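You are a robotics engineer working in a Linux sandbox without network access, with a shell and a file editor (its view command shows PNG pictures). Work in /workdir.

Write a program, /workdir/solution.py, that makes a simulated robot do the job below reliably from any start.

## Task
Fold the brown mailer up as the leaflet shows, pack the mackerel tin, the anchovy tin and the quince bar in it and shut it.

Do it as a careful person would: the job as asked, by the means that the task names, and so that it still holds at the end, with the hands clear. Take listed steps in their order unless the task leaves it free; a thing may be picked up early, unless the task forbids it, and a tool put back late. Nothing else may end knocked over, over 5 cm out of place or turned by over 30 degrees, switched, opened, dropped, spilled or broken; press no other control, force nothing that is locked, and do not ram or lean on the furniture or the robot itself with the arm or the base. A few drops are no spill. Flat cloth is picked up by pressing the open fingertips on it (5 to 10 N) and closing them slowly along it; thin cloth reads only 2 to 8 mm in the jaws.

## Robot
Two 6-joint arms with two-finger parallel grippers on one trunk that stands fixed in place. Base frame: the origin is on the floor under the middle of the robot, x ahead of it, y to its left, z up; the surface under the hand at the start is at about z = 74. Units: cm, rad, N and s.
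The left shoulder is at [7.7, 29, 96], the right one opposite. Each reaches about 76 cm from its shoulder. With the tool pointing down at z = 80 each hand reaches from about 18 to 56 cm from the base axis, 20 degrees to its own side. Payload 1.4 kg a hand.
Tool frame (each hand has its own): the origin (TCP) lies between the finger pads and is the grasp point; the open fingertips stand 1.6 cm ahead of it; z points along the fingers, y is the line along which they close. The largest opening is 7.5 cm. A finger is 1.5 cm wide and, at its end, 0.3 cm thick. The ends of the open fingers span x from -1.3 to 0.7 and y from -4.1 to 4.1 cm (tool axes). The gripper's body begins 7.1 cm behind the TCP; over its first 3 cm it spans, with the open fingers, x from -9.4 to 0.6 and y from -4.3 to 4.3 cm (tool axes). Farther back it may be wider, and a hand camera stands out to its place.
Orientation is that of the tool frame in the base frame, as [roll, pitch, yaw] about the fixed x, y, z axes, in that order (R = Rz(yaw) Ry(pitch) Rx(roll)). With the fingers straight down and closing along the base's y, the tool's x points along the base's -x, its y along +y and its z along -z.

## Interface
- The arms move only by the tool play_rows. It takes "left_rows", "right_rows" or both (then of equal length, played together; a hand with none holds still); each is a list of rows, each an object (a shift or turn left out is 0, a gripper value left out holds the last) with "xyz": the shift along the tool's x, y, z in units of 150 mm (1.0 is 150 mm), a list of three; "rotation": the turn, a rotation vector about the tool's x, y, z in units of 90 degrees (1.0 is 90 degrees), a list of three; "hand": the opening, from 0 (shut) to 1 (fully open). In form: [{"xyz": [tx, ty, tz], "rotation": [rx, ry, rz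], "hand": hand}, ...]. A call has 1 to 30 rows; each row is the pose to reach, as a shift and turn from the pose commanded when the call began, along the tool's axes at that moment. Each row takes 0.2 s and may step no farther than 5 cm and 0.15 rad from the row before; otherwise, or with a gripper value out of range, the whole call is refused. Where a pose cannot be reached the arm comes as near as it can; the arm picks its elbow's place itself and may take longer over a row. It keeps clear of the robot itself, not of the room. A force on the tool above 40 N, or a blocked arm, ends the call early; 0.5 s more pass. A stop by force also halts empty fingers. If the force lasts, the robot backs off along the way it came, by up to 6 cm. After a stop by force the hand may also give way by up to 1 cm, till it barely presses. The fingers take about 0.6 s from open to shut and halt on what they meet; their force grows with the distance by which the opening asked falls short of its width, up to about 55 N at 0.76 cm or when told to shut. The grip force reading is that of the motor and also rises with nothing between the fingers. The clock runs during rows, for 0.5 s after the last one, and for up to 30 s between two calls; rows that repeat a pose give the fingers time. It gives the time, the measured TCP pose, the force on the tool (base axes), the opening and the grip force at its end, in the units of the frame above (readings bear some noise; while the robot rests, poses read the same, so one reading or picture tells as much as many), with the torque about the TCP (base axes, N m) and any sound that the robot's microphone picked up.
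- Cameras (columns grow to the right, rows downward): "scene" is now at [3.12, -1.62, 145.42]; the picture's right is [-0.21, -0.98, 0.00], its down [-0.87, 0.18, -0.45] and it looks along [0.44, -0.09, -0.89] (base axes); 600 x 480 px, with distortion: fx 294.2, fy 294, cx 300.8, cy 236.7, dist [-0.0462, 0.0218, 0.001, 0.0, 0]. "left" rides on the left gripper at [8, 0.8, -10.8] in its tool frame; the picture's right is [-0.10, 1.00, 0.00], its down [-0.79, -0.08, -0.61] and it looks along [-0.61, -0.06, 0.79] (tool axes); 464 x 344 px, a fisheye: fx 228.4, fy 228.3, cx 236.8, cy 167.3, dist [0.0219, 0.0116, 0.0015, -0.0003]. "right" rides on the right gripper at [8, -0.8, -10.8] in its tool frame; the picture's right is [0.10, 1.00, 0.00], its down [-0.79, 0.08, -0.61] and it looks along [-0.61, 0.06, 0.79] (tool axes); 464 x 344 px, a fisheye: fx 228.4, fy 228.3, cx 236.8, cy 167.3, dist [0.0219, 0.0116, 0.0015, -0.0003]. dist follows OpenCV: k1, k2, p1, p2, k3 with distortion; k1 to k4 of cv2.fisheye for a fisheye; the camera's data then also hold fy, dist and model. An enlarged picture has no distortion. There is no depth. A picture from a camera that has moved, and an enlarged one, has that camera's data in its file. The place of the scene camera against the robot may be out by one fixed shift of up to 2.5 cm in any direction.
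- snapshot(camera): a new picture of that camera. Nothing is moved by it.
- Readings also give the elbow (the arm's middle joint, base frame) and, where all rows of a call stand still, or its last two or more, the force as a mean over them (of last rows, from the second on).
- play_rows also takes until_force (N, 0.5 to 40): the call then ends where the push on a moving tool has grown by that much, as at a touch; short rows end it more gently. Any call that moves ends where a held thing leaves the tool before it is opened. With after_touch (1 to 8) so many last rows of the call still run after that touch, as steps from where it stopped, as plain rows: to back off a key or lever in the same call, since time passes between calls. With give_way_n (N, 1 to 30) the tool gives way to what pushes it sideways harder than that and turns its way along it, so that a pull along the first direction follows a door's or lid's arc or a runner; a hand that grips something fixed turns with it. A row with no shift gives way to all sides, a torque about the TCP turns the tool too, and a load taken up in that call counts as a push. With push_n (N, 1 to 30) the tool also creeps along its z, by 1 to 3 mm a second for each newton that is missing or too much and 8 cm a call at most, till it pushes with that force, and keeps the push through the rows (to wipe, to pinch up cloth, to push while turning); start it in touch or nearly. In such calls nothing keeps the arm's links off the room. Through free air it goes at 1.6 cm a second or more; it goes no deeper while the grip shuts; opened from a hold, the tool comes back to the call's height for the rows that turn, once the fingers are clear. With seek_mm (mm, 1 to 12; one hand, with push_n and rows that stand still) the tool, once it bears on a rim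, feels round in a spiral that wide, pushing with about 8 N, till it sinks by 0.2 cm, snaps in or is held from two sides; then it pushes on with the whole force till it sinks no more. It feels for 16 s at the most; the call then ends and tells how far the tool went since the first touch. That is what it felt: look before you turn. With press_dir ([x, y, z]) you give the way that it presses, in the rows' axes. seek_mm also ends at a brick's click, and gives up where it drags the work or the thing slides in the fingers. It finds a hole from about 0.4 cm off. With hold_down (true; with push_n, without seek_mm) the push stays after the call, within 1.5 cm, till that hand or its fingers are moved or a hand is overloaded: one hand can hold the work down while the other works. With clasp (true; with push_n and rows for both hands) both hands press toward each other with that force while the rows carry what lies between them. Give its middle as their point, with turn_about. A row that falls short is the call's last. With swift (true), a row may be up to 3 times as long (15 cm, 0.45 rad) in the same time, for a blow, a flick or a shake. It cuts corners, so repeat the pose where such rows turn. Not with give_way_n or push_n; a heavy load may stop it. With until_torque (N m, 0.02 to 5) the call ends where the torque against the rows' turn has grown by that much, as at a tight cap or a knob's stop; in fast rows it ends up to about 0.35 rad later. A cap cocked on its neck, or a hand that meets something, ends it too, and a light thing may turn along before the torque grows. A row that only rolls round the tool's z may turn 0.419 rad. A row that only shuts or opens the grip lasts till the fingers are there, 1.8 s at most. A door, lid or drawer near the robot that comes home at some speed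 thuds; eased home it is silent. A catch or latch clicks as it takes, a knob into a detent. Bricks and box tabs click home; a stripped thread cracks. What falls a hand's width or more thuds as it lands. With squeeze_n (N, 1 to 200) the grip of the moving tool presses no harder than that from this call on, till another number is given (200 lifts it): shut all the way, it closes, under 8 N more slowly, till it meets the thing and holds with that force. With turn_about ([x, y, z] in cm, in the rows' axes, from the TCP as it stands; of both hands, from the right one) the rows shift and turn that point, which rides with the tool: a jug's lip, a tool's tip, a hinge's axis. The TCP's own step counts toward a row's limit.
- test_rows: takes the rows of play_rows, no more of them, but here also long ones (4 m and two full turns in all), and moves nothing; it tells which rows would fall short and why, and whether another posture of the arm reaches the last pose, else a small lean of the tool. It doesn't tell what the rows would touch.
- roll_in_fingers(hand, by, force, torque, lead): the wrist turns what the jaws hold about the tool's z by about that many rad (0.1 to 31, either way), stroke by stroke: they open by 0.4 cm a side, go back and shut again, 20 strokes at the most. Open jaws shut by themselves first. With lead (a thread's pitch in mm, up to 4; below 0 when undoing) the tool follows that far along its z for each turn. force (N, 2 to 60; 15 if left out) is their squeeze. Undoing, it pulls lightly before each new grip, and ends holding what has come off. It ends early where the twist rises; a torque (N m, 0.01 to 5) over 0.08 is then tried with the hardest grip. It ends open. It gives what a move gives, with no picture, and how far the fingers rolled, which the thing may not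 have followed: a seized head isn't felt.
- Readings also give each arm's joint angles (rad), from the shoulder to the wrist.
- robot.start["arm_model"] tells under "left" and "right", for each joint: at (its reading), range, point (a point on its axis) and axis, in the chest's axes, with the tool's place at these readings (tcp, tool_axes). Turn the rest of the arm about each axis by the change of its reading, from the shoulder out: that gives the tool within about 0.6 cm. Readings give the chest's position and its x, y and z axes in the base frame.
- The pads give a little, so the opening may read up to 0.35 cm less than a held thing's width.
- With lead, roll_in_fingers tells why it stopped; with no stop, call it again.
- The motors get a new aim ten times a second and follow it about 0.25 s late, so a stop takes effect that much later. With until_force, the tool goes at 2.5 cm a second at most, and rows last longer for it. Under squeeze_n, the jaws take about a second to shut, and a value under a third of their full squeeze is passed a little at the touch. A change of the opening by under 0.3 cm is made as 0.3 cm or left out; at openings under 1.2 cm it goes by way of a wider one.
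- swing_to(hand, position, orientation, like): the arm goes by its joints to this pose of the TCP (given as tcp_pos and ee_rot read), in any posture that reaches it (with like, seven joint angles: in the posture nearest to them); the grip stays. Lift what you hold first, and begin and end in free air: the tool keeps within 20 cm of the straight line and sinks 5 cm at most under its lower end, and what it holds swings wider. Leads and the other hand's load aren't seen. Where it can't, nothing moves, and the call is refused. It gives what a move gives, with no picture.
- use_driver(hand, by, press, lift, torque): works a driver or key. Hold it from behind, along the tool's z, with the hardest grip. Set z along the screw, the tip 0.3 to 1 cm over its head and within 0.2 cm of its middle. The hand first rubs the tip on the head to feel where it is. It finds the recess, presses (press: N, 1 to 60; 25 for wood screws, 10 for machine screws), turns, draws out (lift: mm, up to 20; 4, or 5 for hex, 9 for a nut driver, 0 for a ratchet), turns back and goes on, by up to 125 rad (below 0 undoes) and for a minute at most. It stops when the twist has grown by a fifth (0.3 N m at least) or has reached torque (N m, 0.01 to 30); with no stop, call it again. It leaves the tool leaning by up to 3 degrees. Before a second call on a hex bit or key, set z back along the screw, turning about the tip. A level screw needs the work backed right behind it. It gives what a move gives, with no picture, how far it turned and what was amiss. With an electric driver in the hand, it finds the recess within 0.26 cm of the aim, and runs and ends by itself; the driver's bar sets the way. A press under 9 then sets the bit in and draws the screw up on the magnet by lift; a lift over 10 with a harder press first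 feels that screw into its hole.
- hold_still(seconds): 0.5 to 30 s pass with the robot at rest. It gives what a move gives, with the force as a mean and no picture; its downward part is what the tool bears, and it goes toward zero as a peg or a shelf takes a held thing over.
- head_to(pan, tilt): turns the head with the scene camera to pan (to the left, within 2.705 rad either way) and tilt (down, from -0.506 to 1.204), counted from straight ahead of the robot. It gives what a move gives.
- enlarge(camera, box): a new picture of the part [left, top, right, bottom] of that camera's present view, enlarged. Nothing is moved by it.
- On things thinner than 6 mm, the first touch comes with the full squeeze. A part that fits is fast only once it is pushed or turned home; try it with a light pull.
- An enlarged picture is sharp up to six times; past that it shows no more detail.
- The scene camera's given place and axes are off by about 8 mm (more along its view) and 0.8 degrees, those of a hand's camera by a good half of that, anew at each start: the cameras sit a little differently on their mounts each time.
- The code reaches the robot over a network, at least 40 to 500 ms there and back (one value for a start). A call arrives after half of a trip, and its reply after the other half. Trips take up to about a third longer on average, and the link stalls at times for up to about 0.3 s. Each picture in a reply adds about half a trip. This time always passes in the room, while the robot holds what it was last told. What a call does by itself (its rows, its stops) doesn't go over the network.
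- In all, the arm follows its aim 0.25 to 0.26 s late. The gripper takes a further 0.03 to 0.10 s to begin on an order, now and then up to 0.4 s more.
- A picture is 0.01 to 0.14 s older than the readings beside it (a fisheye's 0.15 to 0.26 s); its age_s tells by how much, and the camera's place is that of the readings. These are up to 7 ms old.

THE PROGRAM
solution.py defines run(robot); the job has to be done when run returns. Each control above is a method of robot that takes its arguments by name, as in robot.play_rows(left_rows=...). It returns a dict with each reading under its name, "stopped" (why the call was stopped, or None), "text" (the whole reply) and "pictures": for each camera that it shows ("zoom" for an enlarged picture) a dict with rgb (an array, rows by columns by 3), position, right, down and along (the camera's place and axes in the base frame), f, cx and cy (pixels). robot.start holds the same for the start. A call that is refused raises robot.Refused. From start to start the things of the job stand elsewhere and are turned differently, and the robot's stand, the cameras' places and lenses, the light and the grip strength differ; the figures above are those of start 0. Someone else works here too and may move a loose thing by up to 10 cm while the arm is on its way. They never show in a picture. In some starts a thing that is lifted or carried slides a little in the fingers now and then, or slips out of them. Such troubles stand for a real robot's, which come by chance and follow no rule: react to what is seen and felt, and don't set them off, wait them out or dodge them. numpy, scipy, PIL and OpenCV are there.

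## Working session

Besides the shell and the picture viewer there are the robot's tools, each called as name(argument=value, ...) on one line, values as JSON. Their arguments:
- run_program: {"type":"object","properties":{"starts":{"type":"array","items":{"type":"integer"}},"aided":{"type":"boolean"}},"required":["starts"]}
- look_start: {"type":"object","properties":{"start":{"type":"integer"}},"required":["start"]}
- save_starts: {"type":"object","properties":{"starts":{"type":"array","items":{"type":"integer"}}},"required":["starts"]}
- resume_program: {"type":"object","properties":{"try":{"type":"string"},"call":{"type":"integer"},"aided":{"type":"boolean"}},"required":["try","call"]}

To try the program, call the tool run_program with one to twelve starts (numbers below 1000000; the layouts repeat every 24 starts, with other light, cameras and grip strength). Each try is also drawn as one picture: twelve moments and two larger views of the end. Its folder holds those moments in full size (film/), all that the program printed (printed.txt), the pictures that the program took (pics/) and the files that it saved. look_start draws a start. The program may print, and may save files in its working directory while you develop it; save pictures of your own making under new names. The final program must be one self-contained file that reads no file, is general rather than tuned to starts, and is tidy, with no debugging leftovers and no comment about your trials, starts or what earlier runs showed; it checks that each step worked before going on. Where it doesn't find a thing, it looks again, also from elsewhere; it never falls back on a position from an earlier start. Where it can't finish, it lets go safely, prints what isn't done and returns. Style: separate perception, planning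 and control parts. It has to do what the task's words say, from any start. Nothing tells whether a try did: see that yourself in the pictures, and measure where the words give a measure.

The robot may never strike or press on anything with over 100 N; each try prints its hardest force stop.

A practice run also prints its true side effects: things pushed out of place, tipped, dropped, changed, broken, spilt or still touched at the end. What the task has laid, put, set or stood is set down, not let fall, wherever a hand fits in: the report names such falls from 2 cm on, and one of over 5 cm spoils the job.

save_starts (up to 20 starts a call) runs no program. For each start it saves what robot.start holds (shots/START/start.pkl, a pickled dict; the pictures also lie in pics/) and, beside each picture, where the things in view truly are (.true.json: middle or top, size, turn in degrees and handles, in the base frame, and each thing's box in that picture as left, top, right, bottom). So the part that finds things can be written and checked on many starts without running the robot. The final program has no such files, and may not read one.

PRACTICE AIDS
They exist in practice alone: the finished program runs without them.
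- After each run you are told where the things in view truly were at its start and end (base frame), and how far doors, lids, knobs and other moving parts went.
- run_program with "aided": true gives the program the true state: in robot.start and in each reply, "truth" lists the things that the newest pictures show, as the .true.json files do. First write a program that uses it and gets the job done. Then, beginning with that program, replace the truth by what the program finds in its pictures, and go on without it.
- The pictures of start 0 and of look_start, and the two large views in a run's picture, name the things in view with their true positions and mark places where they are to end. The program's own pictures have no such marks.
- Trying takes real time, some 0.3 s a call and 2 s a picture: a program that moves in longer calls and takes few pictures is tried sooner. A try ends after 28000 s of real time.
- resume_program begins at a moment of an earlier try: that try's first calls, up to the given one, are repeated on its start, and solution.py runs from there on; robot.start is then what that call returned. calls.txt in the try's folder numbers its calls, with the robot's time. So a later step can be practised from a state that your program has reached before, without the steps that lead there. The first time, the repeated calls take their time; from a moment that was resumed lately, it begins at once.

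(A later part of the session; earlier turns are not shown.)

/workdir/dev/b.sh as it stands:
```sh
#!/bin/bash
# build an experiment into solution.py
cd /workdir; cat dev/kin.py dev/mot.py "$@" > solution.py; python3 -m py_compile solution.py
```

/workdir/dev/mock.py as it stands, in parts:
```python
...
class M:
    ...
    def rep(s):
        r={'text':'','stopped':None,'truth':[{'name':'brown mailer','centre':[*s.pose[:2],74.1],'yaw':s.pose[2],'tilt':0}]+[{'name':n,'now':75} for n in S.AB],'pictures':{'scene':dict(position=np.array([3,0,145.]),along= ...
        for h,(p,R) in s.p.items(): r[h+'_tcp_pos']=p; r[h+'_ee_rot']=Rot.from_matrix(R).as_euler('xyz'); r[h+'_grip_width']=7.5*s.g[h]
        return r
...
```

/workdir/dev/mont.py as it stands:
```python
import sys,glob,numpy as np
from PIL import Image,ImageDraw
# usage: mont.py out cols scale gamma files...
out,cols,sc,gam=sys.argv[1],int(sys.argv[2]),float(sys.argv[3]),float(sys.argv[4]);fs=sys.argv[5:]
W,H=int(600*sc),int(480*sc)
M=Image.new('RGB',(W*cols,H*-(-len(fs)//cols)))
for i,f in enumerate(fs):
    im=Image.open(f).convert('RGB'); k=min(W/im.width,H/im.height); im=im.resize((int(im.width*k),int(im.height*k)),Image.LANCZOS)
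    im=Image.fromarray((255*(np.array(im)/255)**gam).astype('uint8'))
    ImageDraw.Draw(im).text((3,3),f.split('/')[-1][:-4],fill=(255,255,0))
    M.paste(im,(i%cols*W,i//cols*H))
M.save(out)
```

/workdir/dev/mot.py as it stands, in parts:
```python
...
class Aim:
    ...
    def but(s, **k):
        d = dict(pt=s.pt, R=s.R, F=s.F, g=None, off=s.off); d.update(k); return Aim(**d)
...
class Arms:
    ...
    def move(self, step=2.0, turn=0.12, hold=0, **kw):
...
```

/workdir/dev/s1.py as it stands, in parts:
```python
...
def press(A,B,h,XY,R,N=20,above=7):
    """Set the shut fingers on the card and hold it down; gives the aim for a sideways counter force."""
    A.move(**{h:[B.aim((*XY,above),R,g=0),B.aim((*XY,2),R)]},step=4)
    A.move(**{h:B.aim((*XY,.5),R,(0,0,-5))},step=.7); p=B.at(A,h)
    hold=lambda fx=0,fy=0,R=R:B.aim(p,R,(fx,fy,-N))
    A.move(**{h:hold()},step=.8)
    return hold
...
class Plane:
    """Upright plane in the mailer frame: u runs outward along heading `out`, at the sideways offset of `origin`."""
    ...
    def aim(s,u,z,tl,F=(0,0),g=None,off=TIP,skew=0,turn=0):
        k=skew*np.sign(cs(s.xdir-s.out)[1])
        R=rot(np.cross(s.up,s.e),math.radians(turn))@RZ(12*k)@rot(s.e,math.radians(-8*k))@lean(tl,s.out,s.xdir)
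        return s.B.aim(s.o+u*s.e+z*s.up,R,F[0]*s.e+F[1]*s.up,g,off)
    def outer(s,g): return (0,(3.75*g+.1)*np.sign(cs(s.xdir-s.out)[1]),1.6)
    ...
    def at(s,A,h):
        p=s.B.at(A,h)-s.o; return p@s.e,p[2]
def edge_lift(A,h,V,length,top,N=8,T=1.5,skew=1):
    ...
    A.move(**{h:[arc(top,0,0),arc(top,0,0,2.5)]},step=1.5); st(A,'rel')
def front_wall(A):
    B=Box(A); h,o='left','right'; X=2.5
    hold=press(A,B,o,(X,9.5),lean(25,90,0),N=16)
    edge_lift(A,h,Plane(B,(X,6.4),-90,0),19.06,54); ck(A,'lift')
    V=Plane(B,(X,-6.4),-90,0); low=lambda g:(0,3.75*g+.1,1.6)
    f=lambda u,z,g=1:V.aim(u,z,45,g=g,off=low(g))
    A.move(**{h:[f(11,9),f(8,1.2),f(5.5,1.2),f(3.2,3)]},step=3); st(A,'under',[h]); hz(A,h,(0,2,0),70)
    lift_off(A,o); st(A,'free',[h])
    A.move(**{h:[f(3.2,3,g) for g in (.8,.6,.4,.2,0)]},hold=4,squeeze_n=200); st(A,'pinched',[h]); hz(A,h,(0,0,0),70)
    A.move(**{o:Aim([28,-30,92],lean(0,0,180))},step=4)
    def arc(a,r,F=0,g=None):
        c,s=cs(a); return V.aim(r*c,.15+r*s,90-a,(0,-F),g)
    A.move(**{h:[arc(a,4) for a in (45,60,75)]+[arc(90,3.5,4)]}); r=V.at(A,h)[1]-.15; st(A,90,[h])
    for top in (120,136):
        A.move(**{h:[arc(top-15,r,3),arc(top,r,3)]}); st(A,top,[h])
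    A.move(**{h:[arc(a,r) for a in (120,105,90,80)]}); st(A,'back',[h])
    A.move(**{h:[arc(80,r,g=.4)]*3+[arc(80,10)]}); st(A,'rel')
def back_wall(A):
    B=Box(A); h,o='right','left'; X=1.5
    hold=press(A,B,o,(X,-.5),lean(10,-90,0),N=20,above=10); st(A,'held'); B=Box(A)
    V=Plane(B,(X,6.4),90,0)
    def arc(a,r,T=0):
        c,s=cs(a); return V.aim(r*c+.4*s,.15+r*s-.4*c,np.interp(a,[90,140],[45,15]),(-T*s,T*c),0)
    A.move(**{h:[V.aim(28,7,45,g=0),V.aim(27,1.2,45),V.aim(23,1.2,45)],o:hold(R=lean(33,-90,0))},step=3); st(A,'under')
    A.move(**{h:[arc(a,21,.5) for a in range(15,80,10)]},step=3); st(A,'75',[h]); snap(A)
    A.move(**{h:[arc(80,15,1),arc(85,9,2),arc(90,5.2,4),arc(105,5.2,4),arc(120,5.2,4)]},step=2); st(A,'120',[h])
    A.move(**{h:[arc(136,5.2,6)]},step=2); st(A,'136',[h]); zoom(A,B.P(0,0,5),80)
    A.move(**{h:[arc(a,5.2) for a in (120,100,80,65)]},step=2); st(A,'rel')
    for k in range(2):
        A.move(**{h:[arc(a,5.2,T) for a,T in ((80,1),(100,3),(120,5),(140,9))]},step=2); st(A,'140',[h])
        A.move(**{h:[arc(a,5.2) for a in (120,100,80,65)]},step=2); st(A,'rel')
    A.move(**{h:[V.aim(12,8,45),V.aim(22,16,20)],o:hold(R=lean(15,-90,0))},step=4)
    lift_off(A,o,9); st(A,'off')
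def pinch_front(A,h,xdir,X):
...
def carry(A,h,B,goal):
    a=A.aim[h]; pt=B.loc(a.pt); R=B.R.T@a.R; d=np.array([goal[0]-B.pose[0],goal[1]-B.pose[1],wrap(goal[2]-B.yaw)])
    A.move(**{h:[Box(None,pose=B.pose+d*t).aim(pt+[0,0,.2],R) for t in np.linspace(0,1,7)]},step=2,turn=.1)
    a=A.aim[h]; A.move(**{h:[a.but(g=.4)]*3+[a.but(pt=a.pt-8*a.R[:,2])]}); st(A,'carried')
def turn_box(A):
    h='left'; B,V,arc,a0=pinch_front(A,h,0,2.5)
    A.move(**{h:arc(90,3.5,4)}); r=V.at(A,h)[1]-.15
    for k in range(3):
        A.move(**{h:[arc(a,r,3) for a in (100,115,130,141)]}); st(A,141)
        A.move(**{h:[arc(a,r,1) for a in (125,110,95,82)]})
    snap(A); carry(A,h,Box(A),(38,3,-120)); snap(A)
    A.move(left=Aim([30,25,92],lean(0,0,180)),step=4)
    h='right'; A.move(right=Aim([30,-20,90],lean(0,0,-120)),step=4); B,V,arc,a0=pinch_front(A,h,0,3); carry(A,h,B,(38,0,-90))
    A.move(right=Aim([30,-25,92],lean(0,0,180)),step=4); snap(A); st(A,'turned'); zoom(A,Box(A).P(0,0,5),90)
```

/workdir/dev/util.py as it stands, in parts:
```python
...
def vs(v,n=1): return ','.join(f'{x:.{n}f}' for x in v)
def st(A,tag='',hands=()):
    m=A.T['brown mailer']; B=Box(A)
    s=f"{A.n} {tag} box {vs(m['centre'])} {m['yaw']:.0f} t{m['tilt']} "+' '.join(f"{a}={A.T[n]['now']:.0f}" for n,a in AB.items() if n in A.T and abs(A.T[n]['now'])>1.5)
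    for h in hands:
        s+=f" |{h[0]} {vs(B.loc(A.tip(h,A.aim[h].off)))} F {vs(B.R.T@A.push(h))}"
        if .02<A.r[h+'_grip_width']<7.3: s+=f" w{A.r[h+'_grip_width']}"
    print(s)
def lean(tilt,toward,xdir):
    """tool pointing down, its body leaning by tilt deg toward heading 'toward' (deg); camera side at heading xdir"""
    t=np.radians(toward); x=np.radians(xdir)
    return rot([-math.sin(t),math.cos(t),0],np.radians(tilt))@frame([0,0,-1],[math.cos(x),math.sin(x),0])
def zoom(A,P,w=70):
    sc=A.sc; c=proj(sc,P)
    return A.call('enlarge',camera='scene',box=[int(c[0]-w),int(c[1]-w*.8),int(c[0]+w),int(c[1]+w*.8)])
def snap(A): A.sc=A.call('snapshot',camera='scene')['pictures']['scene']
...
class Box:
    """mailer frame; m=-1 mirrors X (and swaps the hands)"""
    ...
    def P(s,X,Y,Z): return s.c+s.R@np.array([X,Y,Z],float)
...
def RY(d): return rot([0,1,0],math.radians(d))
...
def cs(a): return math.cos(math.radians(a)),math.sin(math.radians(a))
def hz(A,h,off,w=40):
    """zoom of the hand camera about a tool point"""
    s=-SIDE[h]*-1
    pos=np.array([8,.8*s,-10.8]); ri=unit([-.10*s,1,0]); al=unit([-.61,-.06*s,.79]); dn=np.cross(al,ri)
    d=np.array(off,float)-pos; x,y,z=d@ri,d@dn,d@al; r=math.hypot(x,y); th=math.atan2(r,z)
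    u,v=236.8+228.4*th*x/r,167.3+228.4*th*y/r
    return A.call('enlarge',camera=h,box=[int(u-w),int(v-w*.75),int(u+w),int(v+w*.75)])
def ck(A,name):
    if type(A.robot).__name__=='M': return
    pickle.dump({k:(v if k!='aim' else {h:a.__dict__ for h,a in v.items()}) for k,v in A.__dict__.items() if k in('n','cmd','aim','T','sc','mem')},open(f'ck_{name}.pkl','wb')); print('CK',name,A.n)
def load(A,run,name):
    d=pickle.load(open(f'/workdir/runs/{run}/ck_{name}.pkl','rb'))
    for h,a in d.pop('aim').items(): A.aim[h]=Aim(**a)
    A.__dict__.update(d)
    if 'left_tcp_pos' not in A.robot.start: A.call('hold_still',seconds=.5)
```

resume_program(try="043_start23", call=41, aided=true)

```text
start 23: the program ran to its end; ended at 163 s after 39 calls; force stops 0; side effects: none; picture: runs/045_start23/film.png
truly, at the start (base frame, cm): brown mailer middle [43.9, 2.1, 74.1], turned 170.0 degrees; mackerel tin middle [63.2, 33.2, 75.0], turned 96.0 degrees; brown mailer inside top [43.8, 1.7, 74.3], turned 170.0 degrees; anchovy tin middle [47.4, 36.6, 74.9], turned -20.0 degrees; quince bar middle [51.7, -30.6, 74.9], turned 93.0 degrees; brown mailer right back ear middle [29.5, -4.8, 74.1], turned to 0.0 degrees (shut 90.0, open 0.0); brown mailer right lid wing middle [29.1, -14.6, 74.1], turned to 0.0 degrees (shut 90.0, open 0.0); brown mailer right front ear middle [32.9, 13.7, 74.1], turned to -0.0 degrees (shut 90.0, open 0.0); brown mailer back wall middle [42.2, -7.3, 74.1], turned to -0.0 degrees (shut 90.0, open 0.0); brown mailer lid middle [40.5, -16.5, 74.1], turned to 0.0 degrees (shut 90.0, open 0.0); brown mailer right outer wall middle [30.6, 4.5, 74.1], turned to -0.0 degrees (shut 90.0, open 0.0); brown mailer right wall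 top middle [27.2, 5.2, 74.1], turned to 0.0 degrees (shut 90.0, open 0.0); brown mailer right inner wall middle [23.8, 5.8, 74.1], turned to 0.0 degrees (shut 90.0, open 0.0); brown mailer front wall middle [45.6, 11.5, 74.1], turned to 0.0 degrees (shut 90.0, open 0.0); brown mailer tuck flap middle [38.8, -25.4, 74.1], turned to -0.0 degrees (shut 90.0, open 0.0); brown mailer left lid wing middle [51.8, -18.7, 74.1], turned to 0.0 degrees (shut 90.0, open 0.0)
truly, at the end (base frame, cm): brown mailer middle [38.1, 0.4, 74.1], turned -92.0 degrees; mackerel tin middle [63.2, 33.2, 75.0], turned 96.0 degrees; brown mailer inside top [38.5, 0.4, 74.3], turned -92.0 degrees; anchovy tin middle [47.4, 36.6, 74.9], turned -20.0 degrees; quince bar middle [51.7, -30.6, 74.9], turned 93.0 degrees; brown mailer left front ear middle [31.4, 13.4, 77.1], turned to -1.1 degrees (shut 90.0, open 0.0); brown mailer right front ear middle [30.6, -12.3, 77.1], turned to -1.1 degrees (shut 90.0, open 0.0); brown mailer right inner wall middle [37.5, -20.0, 74.2], turned to -0.0 degrees (shut 90.0, open 0.0); brown mailer left inner wall middle [38.7, 20.8, 74.2], turned to 0.0 degrees (shut 90.0, open 0.0); brown mailer right wall top middle [37.6, -16.6, 74.2], turned to -0.1 degrees (shut 90.0, open 0.0); brown mailer left wall top middle [38.6, 17.4, 74.2], turned to 0.1 degrees (shut 90.0, open 0.0); brown mailer left outer wall middle [38.5, 13.9, 74.2], turned to 0.0 degrees (shut 90.0, open 0.0); brown mailer right outer wall middle [37.7, -13.1, 74.2], turned to 0.0 degrees (shut 90.0, open 0.0); brown mailer right back ear middle [45.9, -12.7, 76.6], turned to -1.2 degrees (shut 90.0, open 0.0); brown mailer left back ear middle [46.7, 13.0, 76.6], turned to -1.3 degrees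 (shut 90.0, open 0.0); brown mailer right lid wing middle [52.1, -11.6, 84.0], turned to 0.1 degrees (shut 90.0, open 0.0)
truly, parts that move: brown mailer right back ear turns from 90 (shut) to 0 (open) degrees: 0 at the start, -1.3 to 1.3 on the way, -1.2 at the end; brown mailer right lid wing turns from 90 (shut) to 0 (open) degrees: 0 at the start, 0 to 0.1 on the way, 0.1 at the end; brown mailer right front ear turns from 90 (shut) to 0 (open) degrees: -0 at the start, -2.9 to -0 on the way, -1.1 at the end; brown mailer back wall turns from 90 (shut) to 0 (open) degrees: -0 at the start, -0 to 134.8 on the way, 54.4 at the end; brown mailer lid turns from 90 (shut) to 0 (open) degrees: 0 at the start, -18.9 to 10.5 on the way, -6.1 at the end; brown mailer right outer wall turns from 90 (shut) to 0 (open) degrees: -0 at the start, -0 to 0.4 on the way, 0 at the end; brown mailer right wall top turns from 90 (shut) to 0 (open) degrees: 0 at the start, -0.1 to 0 on the way, -0.1 at the end; brown mailer right inner wall turns from 90 (shut) to 0 (open) degrees: 0 at the start, -0.1 to 0 on the way, -0 at the end
44 held box 39.4,12.7,74.1 176 t0 F=67 B=14
45 under box 39.4,12.7,74.1 176 t0 F=64 B=14
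46 75 box 39.4,12.7,74.1 176 t0 F=64 B=65 Ld=10 Tk=3 |r 1.6,12.6,20.3 F 0.4,-1.6,-0.7
48 120 box 39.4,12.7,74.1 176 t0 F=64 B=116 |r 1.4,3.4,5.7 F 0.1,-2.7,-3.5
49 136 box 39.4,12.7,74.1 176 t0 F=64 B=127 Ld=-10 Tk=-3 |r 1.5,2.4,5.1 F 0.0,-4.1,-6.8
51 rel box 39.4,12.7,74.1 176 t0 F=64 B=69
52 140 box 39.4,12.7,74.1 176 t0 F=64 B=134 Ld=-18 Tk=-4 |r 1.4,2.1,4.4 F 0.4,-4.7,-8.2
53 rel box 39.4,12.7,74.1 176 t0 F=64 B=71 Ld=-4
54 140 box 39.4,12.7,74.1 176 t0 F=64 B=135 Ld=-19 Tk=-4 |r 1.4,1.9,4.4 F 0.0,-5.1,-8.1
55 rel box 39.4,12.7,74.1 176 t0 F=64 B=72 Ld=-5
57 off box 39.4,12.7,74.1 176 t0 F=64 B=68 Ld=-5
CK back 57
60 pinched box 38.8,12.6,74.2 173 t0 F=64 B=67 Ld=-5 |l 2.2,-8.2,4.1 F -0.0,0.7,-2.0 w0.26
62 141 box 39.3,12.1,74.1 176 t0 F=137 B=44 Ld=-6 lfe=-2 rfe=-2
64 141 box 39.2,12.2,74.1 176 t0 F=138 B=43 Ld=-6 lfe=-3 rfe=-3
66 141 box 39.2,12.2,74.1 176 t0 F=138 B=43 Ld=-6 lfe=-3 rfe=-3
70 carried box 37.8,2.3,74.2 -122 t0 F=78 B=52 Ld=-6 lo=2
75 pinched box 37.7,2.3,74.1 -122 t0 F=78 B=53 Ld=-6 |r 2.8,-7.2,4.5 F 0.4,0.2,-1.8 w0.26
77 carried box 38.1,0.4,74.1 -92 t0 F=78 B=54 Ld=-6
79 turned box 38.1,0.4,74.1 -92 t0 F=78 B=54 Ld=-6
CK turned 80
```

```bash
cd /workdir
python3 - <<'E'
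s=open('/workdir/dev/s1.py').read()
a=s.index("    for top in (120,136):"); b=s.index("def back_wall")
s=s[:a]+'''    for k in range(2):
        A.move(**{h:[arc(a,r,3) for a in (100,115,130,140,149)]}); st(A,149,[h])
        A.move(**{h:[arc(a,r,1) for a in (130,115,100,86)]})
    A.move(**{h:[arc(86,r,g=.4)]*3+[arc(86,10)]}); st(A,'rel')
'''+s[b:]
a=s.index("    A.move(**{h:arc(90,3.5,4)}); r="); b=s.index("    snap(A); carry(A,h,Box(A),(38,3,-120))")
s=s[:a]+s[b:]
s=s.replace("(38,3,-120)","(39,3,-120)").replace("(38,0,-90)","(40,0,-90)").replace("lean(25,90,0),N=16)","lean(25,90,0),N=22)").replace("; hz(A,h,(0,2,0),70)","").replace("; hz(A,h,(0,0,0),70)","")
s=s.replace("for k in range(2):\n        A.move(**{h:[arc(a,5.2,T) for a,T in ((80,1),(100,3),(120,5),(140,9))]}","for k in range(2):\n        A.move(**{h:[arc(a,5.2,T) for a,T in ((80,1),(100,3),(120,5),(135,8),(147,11))]}")
open('/workdir/dev/s1.py','w').write(s)
E
cat > dev/s2.py <<'E'
def ear(A,m,end,wall,top=150):
    """end: -1 front, +1 back"""
    B=Box(A,m); h=B.Rt; c,s=cs(wall); up=np.array([0,end*c,s]); n=np.array([0,-end*s,c]); ex=np.array([1.,0,0])
    def f(e,rho=3.2,r=4.2,T=0,g=0):
        ce,se=cs(e); out=se*ex-ce*n
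        p=np.array([10,6.4*end,.15])+rho*up+r*(ce*ex+se*n)+.65*out
        R=lean(np.interp(e,[30,110],[33,8]),0,np.interp(e,[0,150],[235,200])) if end>0 else lean(np.interp(e,[0,110],[20,8]),0,np.interp(e,[0,150],[185,250]))
        return B.aim(p,R,-T*out,g)
    a=f(-22); A.move(**{h:[a.but(pt=a.pt-9*a.R[:,2],g=0),a.but(pt=a.pt-4*a.R[:,2]),a]},step=3,turn=.14); st(A,'behind',[h])
    A.move(**{h:[f(e,T=1.5) for e in np.linspace(0,top,9)]},step=2); st(A,'ear',[h])
    A.move(**{h:[f(e) for e in (130,105,80,60)]+[f(60,rho=9)]},step=2.5); st(A,'rel')
def ears(A,m):
    B=Box(A,m); o=B.L
    hold=press(A,B,o,(-4,-2.5),lean(20,180,-90),N=15,above=11)
    ear(A,m,1,A.T['back wall']['now']); snap(A); ear(A,m,-1,A.T['front wall']['now'])
def side_wall(A,m):
    B=Box(A,m); h=B.Rt; V=Plane(B,(10.33,0),0,-90)
    A.move(**{h:V.aim(12,11,10)},step=4,turn=.14)
    edge_lift(A,h,V,13.17,55,N=5,T=1)
    def arc(a,r,T=0):
        c,s=cs(a); return V.aim(r*c+.4*s,.15+r*s-.4*c,np.interp(a,[45,90],[45,30]),(-T*s,T*c),0)
    A.move(**{h:[V.aim(17,6,45,g=0),V.aim(15.5,1,45),V.aim(12,1,45)]},step=3); st(A,'under')
    A.move(**{h:[arc(a,10.8,1) for a in range(15,91,15)]},step=3); st(A,'up',[h]); zoom(A,B.P(8,0,5),50)
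def roll(A,m):
    B=Box(A,m); h=B.Rt
    def f(phi,w,tl,T=2.5,r=4.6):
        c,s=cs(phi); d=np.array([-s,0,c]); out=np.array([c,0,s])
        p=np.array([10.33-.67*min(1,phi/150),-.5,6.45])+r*d+.3*out
        return B.aim(p,RY(tl)@lean(20,-90,-90),-T*out,w/7.5,(0,w/2+.1,1.6))
    for k,path in enumerate(([(15,0,30),(30,0,25),(45,1,20),(60,3,15)],[(75,5,10),(90,6.5,5)],[(105,6,0),(120,5.2,0)],[(135,4.3,0),(150,3.3,0)],[(165,2.2,0),(180,1,0,0)],[(180,.5,0,0)])):
        A.move(**{h:[f(*v) for v in path]},step=.7,hold=2); st(A,path[-1][0],[h]); print('   grip',A.r[h+'_grasp_force']); hz(A,h,(0,1,-1.5),90)
    a=A.aim[h]; a=a.but(pt=a.p,off=(0,0,0),F=(0,0,0),g=.45); A.move(**{h:[a]*3+[a.but(pt=a.pt+[0,0,9])]}); st(A,'rel'); hz(A,h,(0,0,5),90)
E
cat > dev/e1.py <<'E'
def run(robot):
    A=Arms(robot); load(A,'037_start23','drag')
    front_wall(A); ck(A,'front')
    back_wall(A); ck(A,'back'); snap(A)
    turn_box(A); ck(A,'turned')
E
cat > dev/e2.py <<'E'
def run(robot):
    A=Arms(robot); load(A,'046_start23','turned')
    ears(A,1); ck(A,'ears'); side_wall(A,1); ck(A,'side'); roll(A,1); ck(A,'roll')
E
dev/b.sh dev/util.py dev/s1.py dev/s2.py dev/e2.py;  python3 dev/mock.py 40 0 -90 2>&1 | cut -c1-120 | head -12; dev/b.sh dev/util.py dev/s1.py dev/e1.py
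```

```text
Traceback (most recent call last):
  File "/workdir/dev/mock.py", line 36, in <module>
    S.run(M([float(v) for v in sys.argv[1:4]]))
    ~~~~~^^^^^^^^^^^^^^^^^^^^^^^^^^^^^^^^^^^^^^
  File "/workdir/solution.py", line 400, in run
    ears(A,1); ck(A,'ears'); side_wall(A,1); ck(A,'side'); roll(A,1); ck(A,'roll')
                                                           ~~~~^^^^^
  File "/workdir/solution.py", line 396, in roll
    A.move(**{h:[f(*v) for v in path]},step=.7,hold=2); st(A,path[-1][0],[h]); print('   grip',A.r[h+'_grasp_force']); h
                                                                                               ~~~^^^^^^^^^^^^^^^^^^
KeyError: 'right_grasp_force'
```

resume_program(try="037_start23", call=22, aided=true)

```text
start 23: the program crashed; ended at 74 s after 14 calls; force stops 0; side effects: prize box front is still touched; picture: runs/046_start23/film.png
truly, at the start (base frame, cm): brown mailer middle [43.9, 2.1, 74.1], turned 170.0 degrees; mackerel tin middle [63.2, 33.2, 75.0], turned 96.0 degrees; brown mailer inside top [43.8, 1.7, 74.3], turned 170.0 degrees; anchovy tin middle [47.4, 36.6, 74.9], turned -20.0 degrees; quince bar middle [51.7, -30.6, 74.9], turned 93.0 degrees; brown mailer right back ear middle [29.5, -4.8, 74.1], turned to 0.0 degrees (shut 90.0, open 0.0); brown mailer right lid wing middle [29.1, -14.6, 74.1], turned to 0.0 degrees (shut 90.0, open 0.0); brown mailer right front ear middle [32.9, 13.7, 74.1], turned to -0.0 degrees (shut 90.0, open 0.0); brown mailer back wall middle [42.2, -7.3, 74.1], turned to -0.0 degrees (shut 90.0, open 0.0); brown mailer lid middle [40.5, -16.5, 74.1], turned to 0.0 degrees (shut 90.0, open 0.0); brown mailer right outer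 wall middle [30.6, 4.5, 74.1], turned to -0.0 degrees (shut 90.0, open 0.0); brown mailer right wall top middle [27.2, 5.2, 74.1], turned to 0.0 degrees (shut 90.0, open 0.0); brown mailer right inner wall middle [23.8, 5.8, 74.1], turned to 0.0 degrees (shut 90.0, open 0.0); brown mailer front wall middle [45.6, 11.5, 74.1], turned to 0.0 degrees (shut 90.0, open 0.0); brown mailer tuck flap middle [38.8, -25.4, 74.1], turned to -0.0 degrees (shut 90.0, open 0.0); brown mailer left lid wing middle [51.8, -18.7, 74.1], turned to 0.0 degrees (shut 90.0, open 0.0)
truly, at the end (base frame, cm): brown mailer middle [39.6, 11.9, 74.3], turned 178.0 degrees; mackerel tin middle [63.2, 33.2, 75.0], turned 96.0 degrees; brown mailer inside top [39.6, 11.5, 74.5], turned 178.0 degrees; anchovy tin middle [47.4, 36.6, 74.9], turned -20.0 degrees; quince bar middle [51.7, -30.6, 74.9], turned 93.0 degrees; brown mailer front wall middle [39.7, 15.8, 76.5], turned to 139.5 degrees (shut 90.0, open 0.0); brown mailer right front ear middle [26.9, 16.5, 76.6], turned to -5.4 degrees (shut 90.0, open 0.0); brown mailer right outer wall middle [26.1, 12.3, 74.3], turned to 0.2 degrees (shut 90.0, open 0.0); brown mailer back wall middle [39.2, 2.4, 74.9], turned to 14.4 degrees (shut 90.0, open 0.0); brown mailer right wall top middle [22.6, 12.5, 74.3], turned to -0.0 degrees (shut 90.0, open 0.0); brown mailer left front ear middle [52.6, 15.6, 76.6], turned to -5.3 degrees (shut 90.0, open 0.0); brown mailer right back ear middle [26.4, 3.0, 74.9], turned to 0.8 degrees (shut 90.0, open 0.0); brown mailer left outer wall middle [53.1, 11.4, 74.3], turned to -0.1 degrees (shut 90.0, open 0.0); brown mailer right inner wall middle [19.2, 12.6, 74.4], turned to 0.0 degrees (shut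 90.0, open 0.0); brown mailer left wall top middle [56.5, 11.3, 74.3], turned to -0.0 degrees (shut 90.0, open 0.0); brown mailer left back ear middle [52.1, 2.1, 74.8], turned to 0.0 degrees (shut 90.0, open 0.0)
truly, parts that move: brown mailer right back ear turns from 90 (shut) to 0 (open) degrees: 0 at the start, 0 to 0.8 on the way, 0.8 at the end; brown mailer right lid wing turns from 90 (shut) to 0 (open) degrees: 0 at the start, 0 to 0.1 on the way, 0.1 at the end; brown mailer right front ear turns from 90 (shut) to 0 (open) degrees: -0 at the start, -5.4 to -0 on the way, -5.4 at the end; brown mailer back wall turns from 90 (shut) to 0 (open) degrees: -0 at the start, -0 to 45.7 on the way, 14.4 at the end; brown mailer lid turns from 90 (shut) to 0 (open) degrees: 0 at the start, -0.4 to 0.4 on the way, -0.4 at the end; brown mailer right outer wall turns from 90 (shut) to 0 (open) degrees: -0 at the start, -0 to 1.4 on the way, 0.2 at the end; brown mailer right wall top turns from 90 (shut) to 0 (open) degrees: 0 at the start, 0 to 0 on the way, -0 at the end; brown mailer right inner wall turns from 90 (shut) to 0 (open) degrees: 0 at the start, 0 to 0 on the way, 0 at the end
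29 lift r18.8 z-0.1,-0.1 end r19.1 box 40.0,11.2,78.8 178 t46 F=7 B=46
30 rel box 40.0,13.1,75.2 178 t9 B=9
CK lift 30
31 under box 40.0,13.0,75.7 178 t14 B=13 |l 2.6,-10.3,2.6 F -0.1,1.3,-0.5
32 free box 40.0,13.0,75.7 178 t14 B=13 |l 2.6,-10.3,2.6 F -0.1,1.2,-0.4
33 pinched box 39.5,12.4,75.3 178 t10 F=22 B=14 |l 2.3,-9.5,4.1 F 0.4,-1.3,-2.6 w0.73
35 90 box 39.5,11.8,74.2 176 t0 F=77 B=15 |l 2.6,-7.5,3.5 F 0.2,-1.0,-2.9 w0.65
  !reach left [37.7 15.  75.2] [0.68 1.4  0.84 1.65 2.3  0.99]
  # 36 left hand out of reach, approached as far as the arm can: row 12 (row 12: joint 4 at its end (1 is at the shoulder); short by 0.4 cm and 0.07 rad)
Traceback (most recent call last):
  File "solution.py", line 368, in run
    front_wall(A); ck(A,'front')
    ~~~~~~~~~~^^^
  File "solution.py", line 330, in front_wall
    A.move(**{h:[arc(a,r,3) for a in (100,115,130,140,149)]}); st(A,149,[h])
    ~~~~~~^^^^^^^^^^^^^^^^^^^^^^^^^^^^^^^^^^^^^^^^^^^^^^^^^^^
  File "solution.py", line 184, in move
    if 'out of reach' in r['text'] or r['stopped']: raise RuntimeError(str(r['stopped']))
                                                    ^^^^^^^^^^^^^^^^^^^^^^^^^^^^^^^^^^^^^
RuntimeError: None
```

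```bash
cd /workdir; python3 - <<'E'
s=open('/workdir/dev/s1.py').read()
a=s.index("    def arc(a,r,F=0,g=None):"); b=s.index("    for k in range(2):\n        A.move(**{h:[arc(a,r,3)")
s=s[:a]+'''    def arc(a,r,F=0,g=None):
        c,s=cs(a); return V.aim(r*c+max(0,a-90)*.13,.15+r*s,90-a,(0,-F),g)
    A.move(**{h:[arc(a,4) for a in (45,60,75,90,75,60)]+[arc(55,3.8,g=.2)]*3+[arc(55,3.8,g=0)]*4}); st(A,'regrip',[h])
    A.move(**{h:[arc(75,3.8),arc(90,3.5,4)]}); r=V.at(A,h)[1]-.15; st(A,90,[h])
'''+s[b:]
open('/workdir/dev/s1.py','w').write(s)
E
sed -i "s/r\[h+'_grip_width'\]=7.5\*s.g\[h\]/r[h+'_grip_width']=7.5*s.g[h]; r[h+'_grasp_force']=0/" dev/mock.py
cat > dev/e1.py <<'E'
def run(robot):
    A=Arms(robot); load(A,'046_start23','lift')
    front_wall(A,1); ck(A,'front')
    back_wall(A); ck(A,'back'); snap(A)
    turn_box(A); ck(A,'turned')
    ears(A,1); ck(A,'ears'); side_wall(A,1); ck(A,'side'); roll(A,1); ck(A,'roll')
E
python3 - <<'E'
s=open('/workdir/dev/s1.py').read()
s=s.replace("def front_wall(A):","def front_wall(A,skip=0):").replace("    hold=press(A,B,o,(X,9.5),lean(25,90,0),N=22)\n    edge_lift","    if not skip: hold=press(A,B,o,(X,9.5),lean(25,90,0),N=22); edge_lift")
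open('/workdir/dev/s1.py','w').write(s)
E
dev/b.sh dev/util.py dev/s1.py dev/s2.py dev/e1.py
```

```text
(no output)
```

resume_program(try="046_start23", call=30, aided=true)

```text
start 23: the program ran to its end; ended at 217 s after 76 calls; force stops 0; side effects: prize box is still touched; picture: runs/047_start23/film.png
truly, at the start (base frame, cm): brown mailer middle [43.9, 2.1, 74.1], turned 170.0 degrees; mackerel tin middle [63.2, 33.2, 75.0], turned 96.0 degrees; brown mailer inside top [43.8, 1.7, 74.3], turned 170.0 degrees; anchovy tin middle [47.4, 36.6, 74.9], turned -20.0 degrees; quince bar middle [51.7, -30.6, 74.9], turned 93.0 degrees; brown mailer right back ear middle [29.5, -4.8, 74.1], turned to 0.0 degrees (shut 90.0, open 0.0); brown mailer right lid wing middle [29.1, -14.6, 74.1], turned to 0.0 degrees (shut 90.0, open 0.0); brown mailer right front ear middle [32.9, 13.7, 74.1], turned to -0.0 degrees (shut 90.0, open 0.0); brown mailer back wall middle [42.2, -7.3, 74.1], turned to -0.0 degrees (shut 90.0, open 0.0); brown mailer lid middle [40.5, -16.5, 74.1], turned to 0.0 degrees (shut 90.0, open 0.0); brown mailer right outer wall middle [30.6, 4.5, 74.1], turned to -0.0 degrees (shut 90.0, open 0.0); brown mailer right wall top middle [27.2, 5.2, 74.1], turned to 0.0 degrees (shut 90.0, open 0.0); brown mailer right inner wall middle [23.8, 5.8, 74.1], turned to 0.0 degrees (shut 90.0, open 0.0); brown mailer front wall middle [45.6, 11.5, 74.1], turned to 0.0 degrees (shut 90.0, open 0.0); brown mailer tuck flap middle [38.8, -25.4, 74.1], turned to -0.0 degrees (shut 90.0, open 0.0); brown mailer left lid wing middle [51.8, -18.7, 74.1], turned to 0.0 degrees (shut 90.0, open 0.0)
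truly, at the end (base frame, cm): brown mailer middle [40.3, 0.1, 74.1], turned -91.0 degrees; brown mailer inside top [40.7, 0.1, 74.3], turned -91.0 degrees; anchovy tin middle [47.4, 36.6, 74.9], turned -20.0 degrees; quince bar middle [51.7, -30.6, 74.9], turned 93.0 degrees; brown mailer front wall middle [32.5, 0.3, 76.9], turned to 63.6 degrees (shut 90.0, open 0.0); brown mailer right front ear middle [34.9, -10.4, 78.1], turned to 76.5 degrees (shut 90.0, open 0.0); brown mailer left outer wall middle [40.5, 13.6, 74.2], turned to 0.4 degrees (shut 90.0, open 0.0); brown mailer left front ear middle [32.7, 13.1, 76.8], turned to -1.0 degrees (shut 90.0, open 0.0); brown mailer right back ear middle [45.7, -10.7, 78.2], turned to 74.1 degrees (shut 90.0, open 0.0); brown mailer back wall middle [48.3, 0.0, 76.9], turned to 59.3 degrees (shut 90.0, open 0.0); brown mailer right outer wall middle [40.1, -13.4, 74.2], turned to 0.8 degrees (shut 90.0, open 0.0); brown mailer left wall top middle [40.6, 17.1, 74.2], turned to 0.6 degrees (shut 90.0, open 0.0); brown mailer left back ear middle [48.5, 12.9, 76.7], turned to -1.0 degrees (shut 90.0, open 0.0); brown mailer right wall top middle [40.0, -16.9, 74.2], turned to 0.1 degrees (shut 90.0, open 0.0); brown mailer right lid wing middle [53.6, -11.7, 84.6], turned to 0.1 degrees (shut 90.0, open 0.0); brown mailer right inner wall middle [39.9, -20.3, 74.2], turned to -1.3 degrees (shut 90.0, open 0.0)
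truly, parts that move: brown mailer right back ear turns from 90 (shut) to 0 (open) degrees: 0 at the start, -4.3 to 145.7 on the way, 74.1 at the end; brown mailer right lid wing turns from 90 (shut) to 0 (open) degrees: 0 at the start, 0 to 0.1 on the way, 0.1 at the end; brown mailer right front ear turns from 90 (shut) to 0 (open) degrees: -0 at the start, -7.1 to 148.9 on the way, 76.5 at the end; brown mailer back wall turns from 90 (shut) to 0 (open) degrees: -0 at the start, -0 to 137.2 on the way, 59.3 at the end; brown mailer lid turns from 90 (shut) to 0 (open) degrees: 0 at the start, -21 to 10.3 on the way, -6.6 at the end; brown mailer right outer wall turns from 90 (shut) to 0 (open) degrees: -0 at the start, -0 to 1.2 on the way, 0.8 at the end; brown mailer right wall top turns from 90 (shut) to 0 (open) degrees: 0 at the start, -0.1 to 0.1 on the way, 0.1 at the end; brown mailer right inner wall turns from 90 (shut) to 0 (open) degrees: 0 at the start, -1.3 to 0 on the way, -1.3 at the end
0.3 F 0.3,-1.9,-0.9
48 120 box 40.7,13.1,74.1 177 t0 F=71 B=116 |r 1.3,3.4,5.8 F 0.3,-2.6,-3.6
49 136 box 40.7,13.1,74.1 177 t0 F=70 B=128 Ld=-10 Tk=-3 |r 1.3,2.3,5.1 F 0.1,-4.0,-6.6
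51 rel box 40.7,13.1,74.1 177 t0 F=70 B=68
52 140 box 40.7,13.1,74.1 177 t0 F=70 B=136 Ld=-19 Tk=-5 lbe=-2 rbe=-2 |r 1.4,2.0,4.1 F -0.1,-6.5,-11.7
53 rel box 40.7,13.1,74.1 177 t0 F=70 B=71 Ld=-5 Tk=-5
54 140 box 40.7,13.1,74.1 177 t0 F=70 B=137 Ld=-21 Tk=-4 lbe=-4 rbe=-4 |r 1.3,1.8,4.1 F 0.1,-6.1,-11.3
55 rel box 40.7,13.1,74.1 177 t0 F=70 B=72 Ld=-6
57 off box 40.7,13.1,74.1 177 t0 F=70 B=70 Ld=-6
CK back 57
60 pinched box 40.4,13.0,74.2 174 t0 F=70 B=70 Ld=-6 |l 2.4,-7.9,4.3 F 0.2,0.8,-2.1 w0.26
63 carried box 39.2,2.1,74.1 -120 t0 F=66 B=65 Ld=-6 lo=2
68 pinched box 39.2,2.1,74.1 -121 t0 F=66 B=65 Ld=-6 |r 2.9,-8.1,4.4 F 0.0,0.8,-2.6 w0.26
70 carried box 40.3,0.1,74.1 -91 t0 F=65 B=65 Ld=-7
72 turned box 40.3,0.1,74.1 -91 t0 F=65 B=65 Ld=-7
CK turned 73
77 behind box 40.3,0.1,74.1 -91 t0 F=65 B=65 Ld=-7 |r 13.8,10.1,2.7 F -1.1,0.0,-0.9
78 ear box 40.3,0.1,74.1 -91 t0 F=65 B=59 Ld=-7 rbe=146 |r 6.8,6.1,4.6 F -1.1,0.1,-2.1
79 rel box 40.3,0.1,74.1 -91 t0 F=65 B=59 Ld=-7 rbe=74
81 behind box 40.3,0.1,74.1 -91 t0 F=65 B=59 Ld=-7 rbe=74 |r 13.6,-9.5,2.5 F -1.6,0.2,-2.8
82 ear box 40.3,0.1,74.1 -91 t0 F=63 B=59 Ld=-7 rfe=149 rbe=74 |r 6.7,-5.7,4.5 F -0.8,-1.0,-2.1
83 rel box 40.3,0.1,74.1 -91 t0 F=63 B=59 Ld=-7 rfe=76 rbe=74
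CK ears 83
88 lift r12.9 z-0.0,0.0 end r11.5 box 40.3,0.1,74.1 -91 t0 F=63 B=59 Ld=-7 rfe=76 rbe=74
89 rel box 40.3,0.1,74.1 -91 t0 F=63 B=59 Ld=-7 rfe=76 rbe=74
90 under box 40.3,0.1,74.1 -91 t0 F=63 B=59 Ld=-7 rfe=76 rbe=74
91 up box 40.3,0.1,74.1 -91 t0 F=63 B=59 Ld=-7 rfe=76 rbe=74 |r 10.4,-0.3,10.5 F 0.8,-0.2,0.6
CK side 92
93 60 box 40.3,0.1,74.1 -91 t0 F=63 B=59 Ld=-7 rfe=76 rbe=74 |r 6.2,-1.0,8.8 F -0.6,0.3,-1.7 w2.99
   grip 0.1
95 90 box 40.3,0.1,74.1 -91 t0 F=63 B=59 Ld=-7 rfe=76 rbe=74 |r 6.0,-1.2,6.2 F -0.2,0.4,-2.1 w6.5
   grip 0.1
97 120 box 40.3,0.1,74.1 -91 t0 F=63 B=59 Ld=-7 rfe=76 rbe=74 |r 6.9,-1.1,4.2 F -0.3,0.6,-3.3 w5.2
   grip 0.0
99 150 box 40.3,0.1,74.1 -91 t0 F=63 B=59 Ld=-7 rfe=76 rbe=74 |r 8.4,-1.1,2.4 F 0.2,0.5,-2.4 w3.3
   grip 0.1
101 180 box 40.3,0.1,74.1 -91 t0 F=64 B=59 Ld=-7 rfe=86 rbe=74 |r 9.5,-0.6,1.8 F -0.6,0.4,-0.7 w0.96
   grip 0.0
103 180 box 40.3,0.1,74.1 -91 t0 F=64 B=59 Ld=-7 rfe=88 rbe=74 |r 9.6,-0.6,1.9 F -0.5,0.2,-0.7 w0.52
   grip 0.1
105 rel box 40.3,0.1,74.1 -91 t0 F=64 B=59 Ld=-7 rfe=76 rbe=74
CK roll 106
```

```bash
cd /workdir; head -14 runs/047_start23/printed.txt | cut -c1-170; ls runs/047_start23/pics/*zoom.png; python3 dev/mont.py tmp/a.png 2 1 .8 $(ls runs/047_start23/pics/*zoom.png | sed -n '1,3p;10p')
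```

```text
31 under box 40.0,13.0,75.7 178 t14 B=14 |l 2.6,-10.2,2.6 F -0.4,1.2,-0.4
32 free box 40.0,13.0,75.7 178 t14 B=14 |l 2.6,-10.2,2.6 F -0.4,1.2,-0.3
33 pinched box 39.6,12.3,75.3 178 t10 F=22 B=15 |l 2.4,-9.4,4.2 F -0.0,-1.7,-2.1 w0.7
35 regrip box 39.5,13.1,74.5 174 t4 F=51 B=14 |l 2.7,-8.2,3.6 F -0.1,-0.4,-0.1 w0.21
36 90 box 40.5,12.2,74.3 175 t1 F=86 B=14 |l 2.9,-6.7,3.5 F 0.9,-1.0,-2.6 w0.21
37 149 box 40.9,18.9,74.2 -179 t1 F=141 B=15 lfe=-7 rfe=-7 |l 2.4,-4.3,2.7 F -0.8,-4.3,-4.9 w0.26
39 149 box 40.8,18.9,74.3 -180 t1 F=141 B=14 lfe=-7 rfe=-7 |l 2.4,-4.2,2.9 F -0.7,-4.5,-5.5 w0.26
41 rel box 40.7,12.9,75.6 177 t13 F=78 B=14
CK front 41
44 held box 40.7,13.1,74.1 177 t0 F=78 B=14
45 under box 40.7,13.1,74.1 177 t0 F=71 B=14
46 75 box 40.7,13.1,74.1 177 t0 F=71 B=65 Ld=10 Tk=2 |r 1.5,12.6,20.3 F 0.3,-1.9,-0.9
48 120 box 40.7,13.1,74.1 177 t0 F=71 B=116 |r 1.3,3.4,5.8 F 0.3,-2.6,-3.6
49 136 box 40.7,13.1,74.1 177 t0 F=70 B=128 Ld=-10 Tk=-3 |r 1.3,2.3,5.1 F 0.1,-4.0,-6.6
runs/047_start23/pics/070_zoom.png
runs/047_start23/pics/098_zoom.png
runs/047_start23/pics/120_zoom.png
runs/047_start23/pics/122_zoom.png
runs/047_start23/pics/125_zoom.png
runs/047_start23/pics/127_zoom.png
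runs/047_start23/pics/129_zoom.png
runs/047_start23/pics/131_zoom.png
runs/047_start23/pics/133_zoom.png
runs/047_start23/pics/136_zoom.png
```

View /workdir/tmp/a.png

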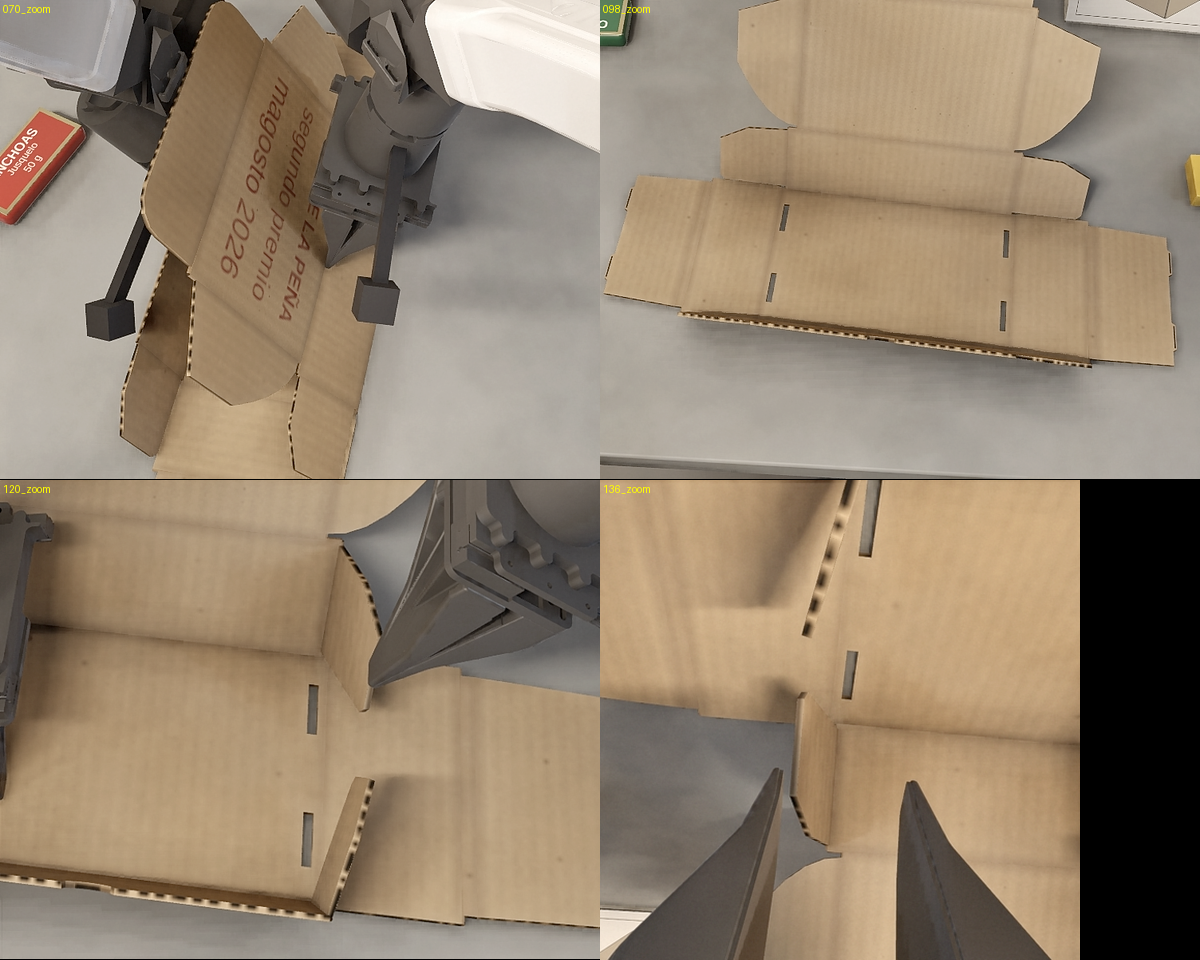

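```bash
cd /workdir
cat > dev/e1.py <<'E'
def run(robot):
    A=Arms(robot); load(A,'047_start23','ears')
    B=Box(A); h='right'; V=Plane(B,(10.33,0),0,-90); length=13.17
    A.move(**{h:V.aim(12,11,10)},step=4,turn=.14);  A.move(**{h:V.aim(22,11,10)},step=4,turn=.14); snap(A)
    for skew,tl,N in ((1,10,5),(-1,10,5),(1,5,5),(-1,5,5),(0,5,5),(1,14,5),(1,10,3),(1,10,8),(-1,10,8)):
        f=lambda u,z,F=(0,0),a=0:V.aim(u,z,tl,F,1,V.outer(1),skew,a)
        A.move(**{h:[f(length+2.5,4),f(length+1.4,1.2)]},step=4)
        A.move(**{h:f(length+1.4,0,(0,-4))},step=1); z0=V.at(A,h)[1]
        A.move(**{h:f(length,z0,(-N-2,-3))},step=.7); r,z1=V.at(A,h)
        if N==5 and tl==10: hz(A,h,V.outer(1),25)
        def arc(a,N,T,dr=0):
            c,s=cs(a); return f((r+dr)*c,z0+(r+dr)*s,(-N*c-T*s,-N*s+T*c),0)
        out=[]
        for a in (1.5,4,8,12,16):
            A.move(**{h:arc(a,N,1)},step=3); u,z=V.at(A,h)
            out.append(f"{math.degrees(math.atan2(z-z0,u)):.0f}/{math.hypot(u,z-z0):.1f}/"+','.join(f"{A.T['right '+n]['now']:.0f}" for n in ('outer wall','wall top','inner wall')))
            if math.hypot(u,z-z0)<r-1: break
        print(skew,tl,N,vs([z0,z1,r]),*out)
        A.move(**{h:[arc(a,0,0),arc(a,0,0,2.5)]},step=1.5)
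        if A.T['right outer wall']['now']>3: break
E
dev/b.sh dev/util.py dev/s1.py dev/s2.py dev/e1.py
```

```text
(no output)
```

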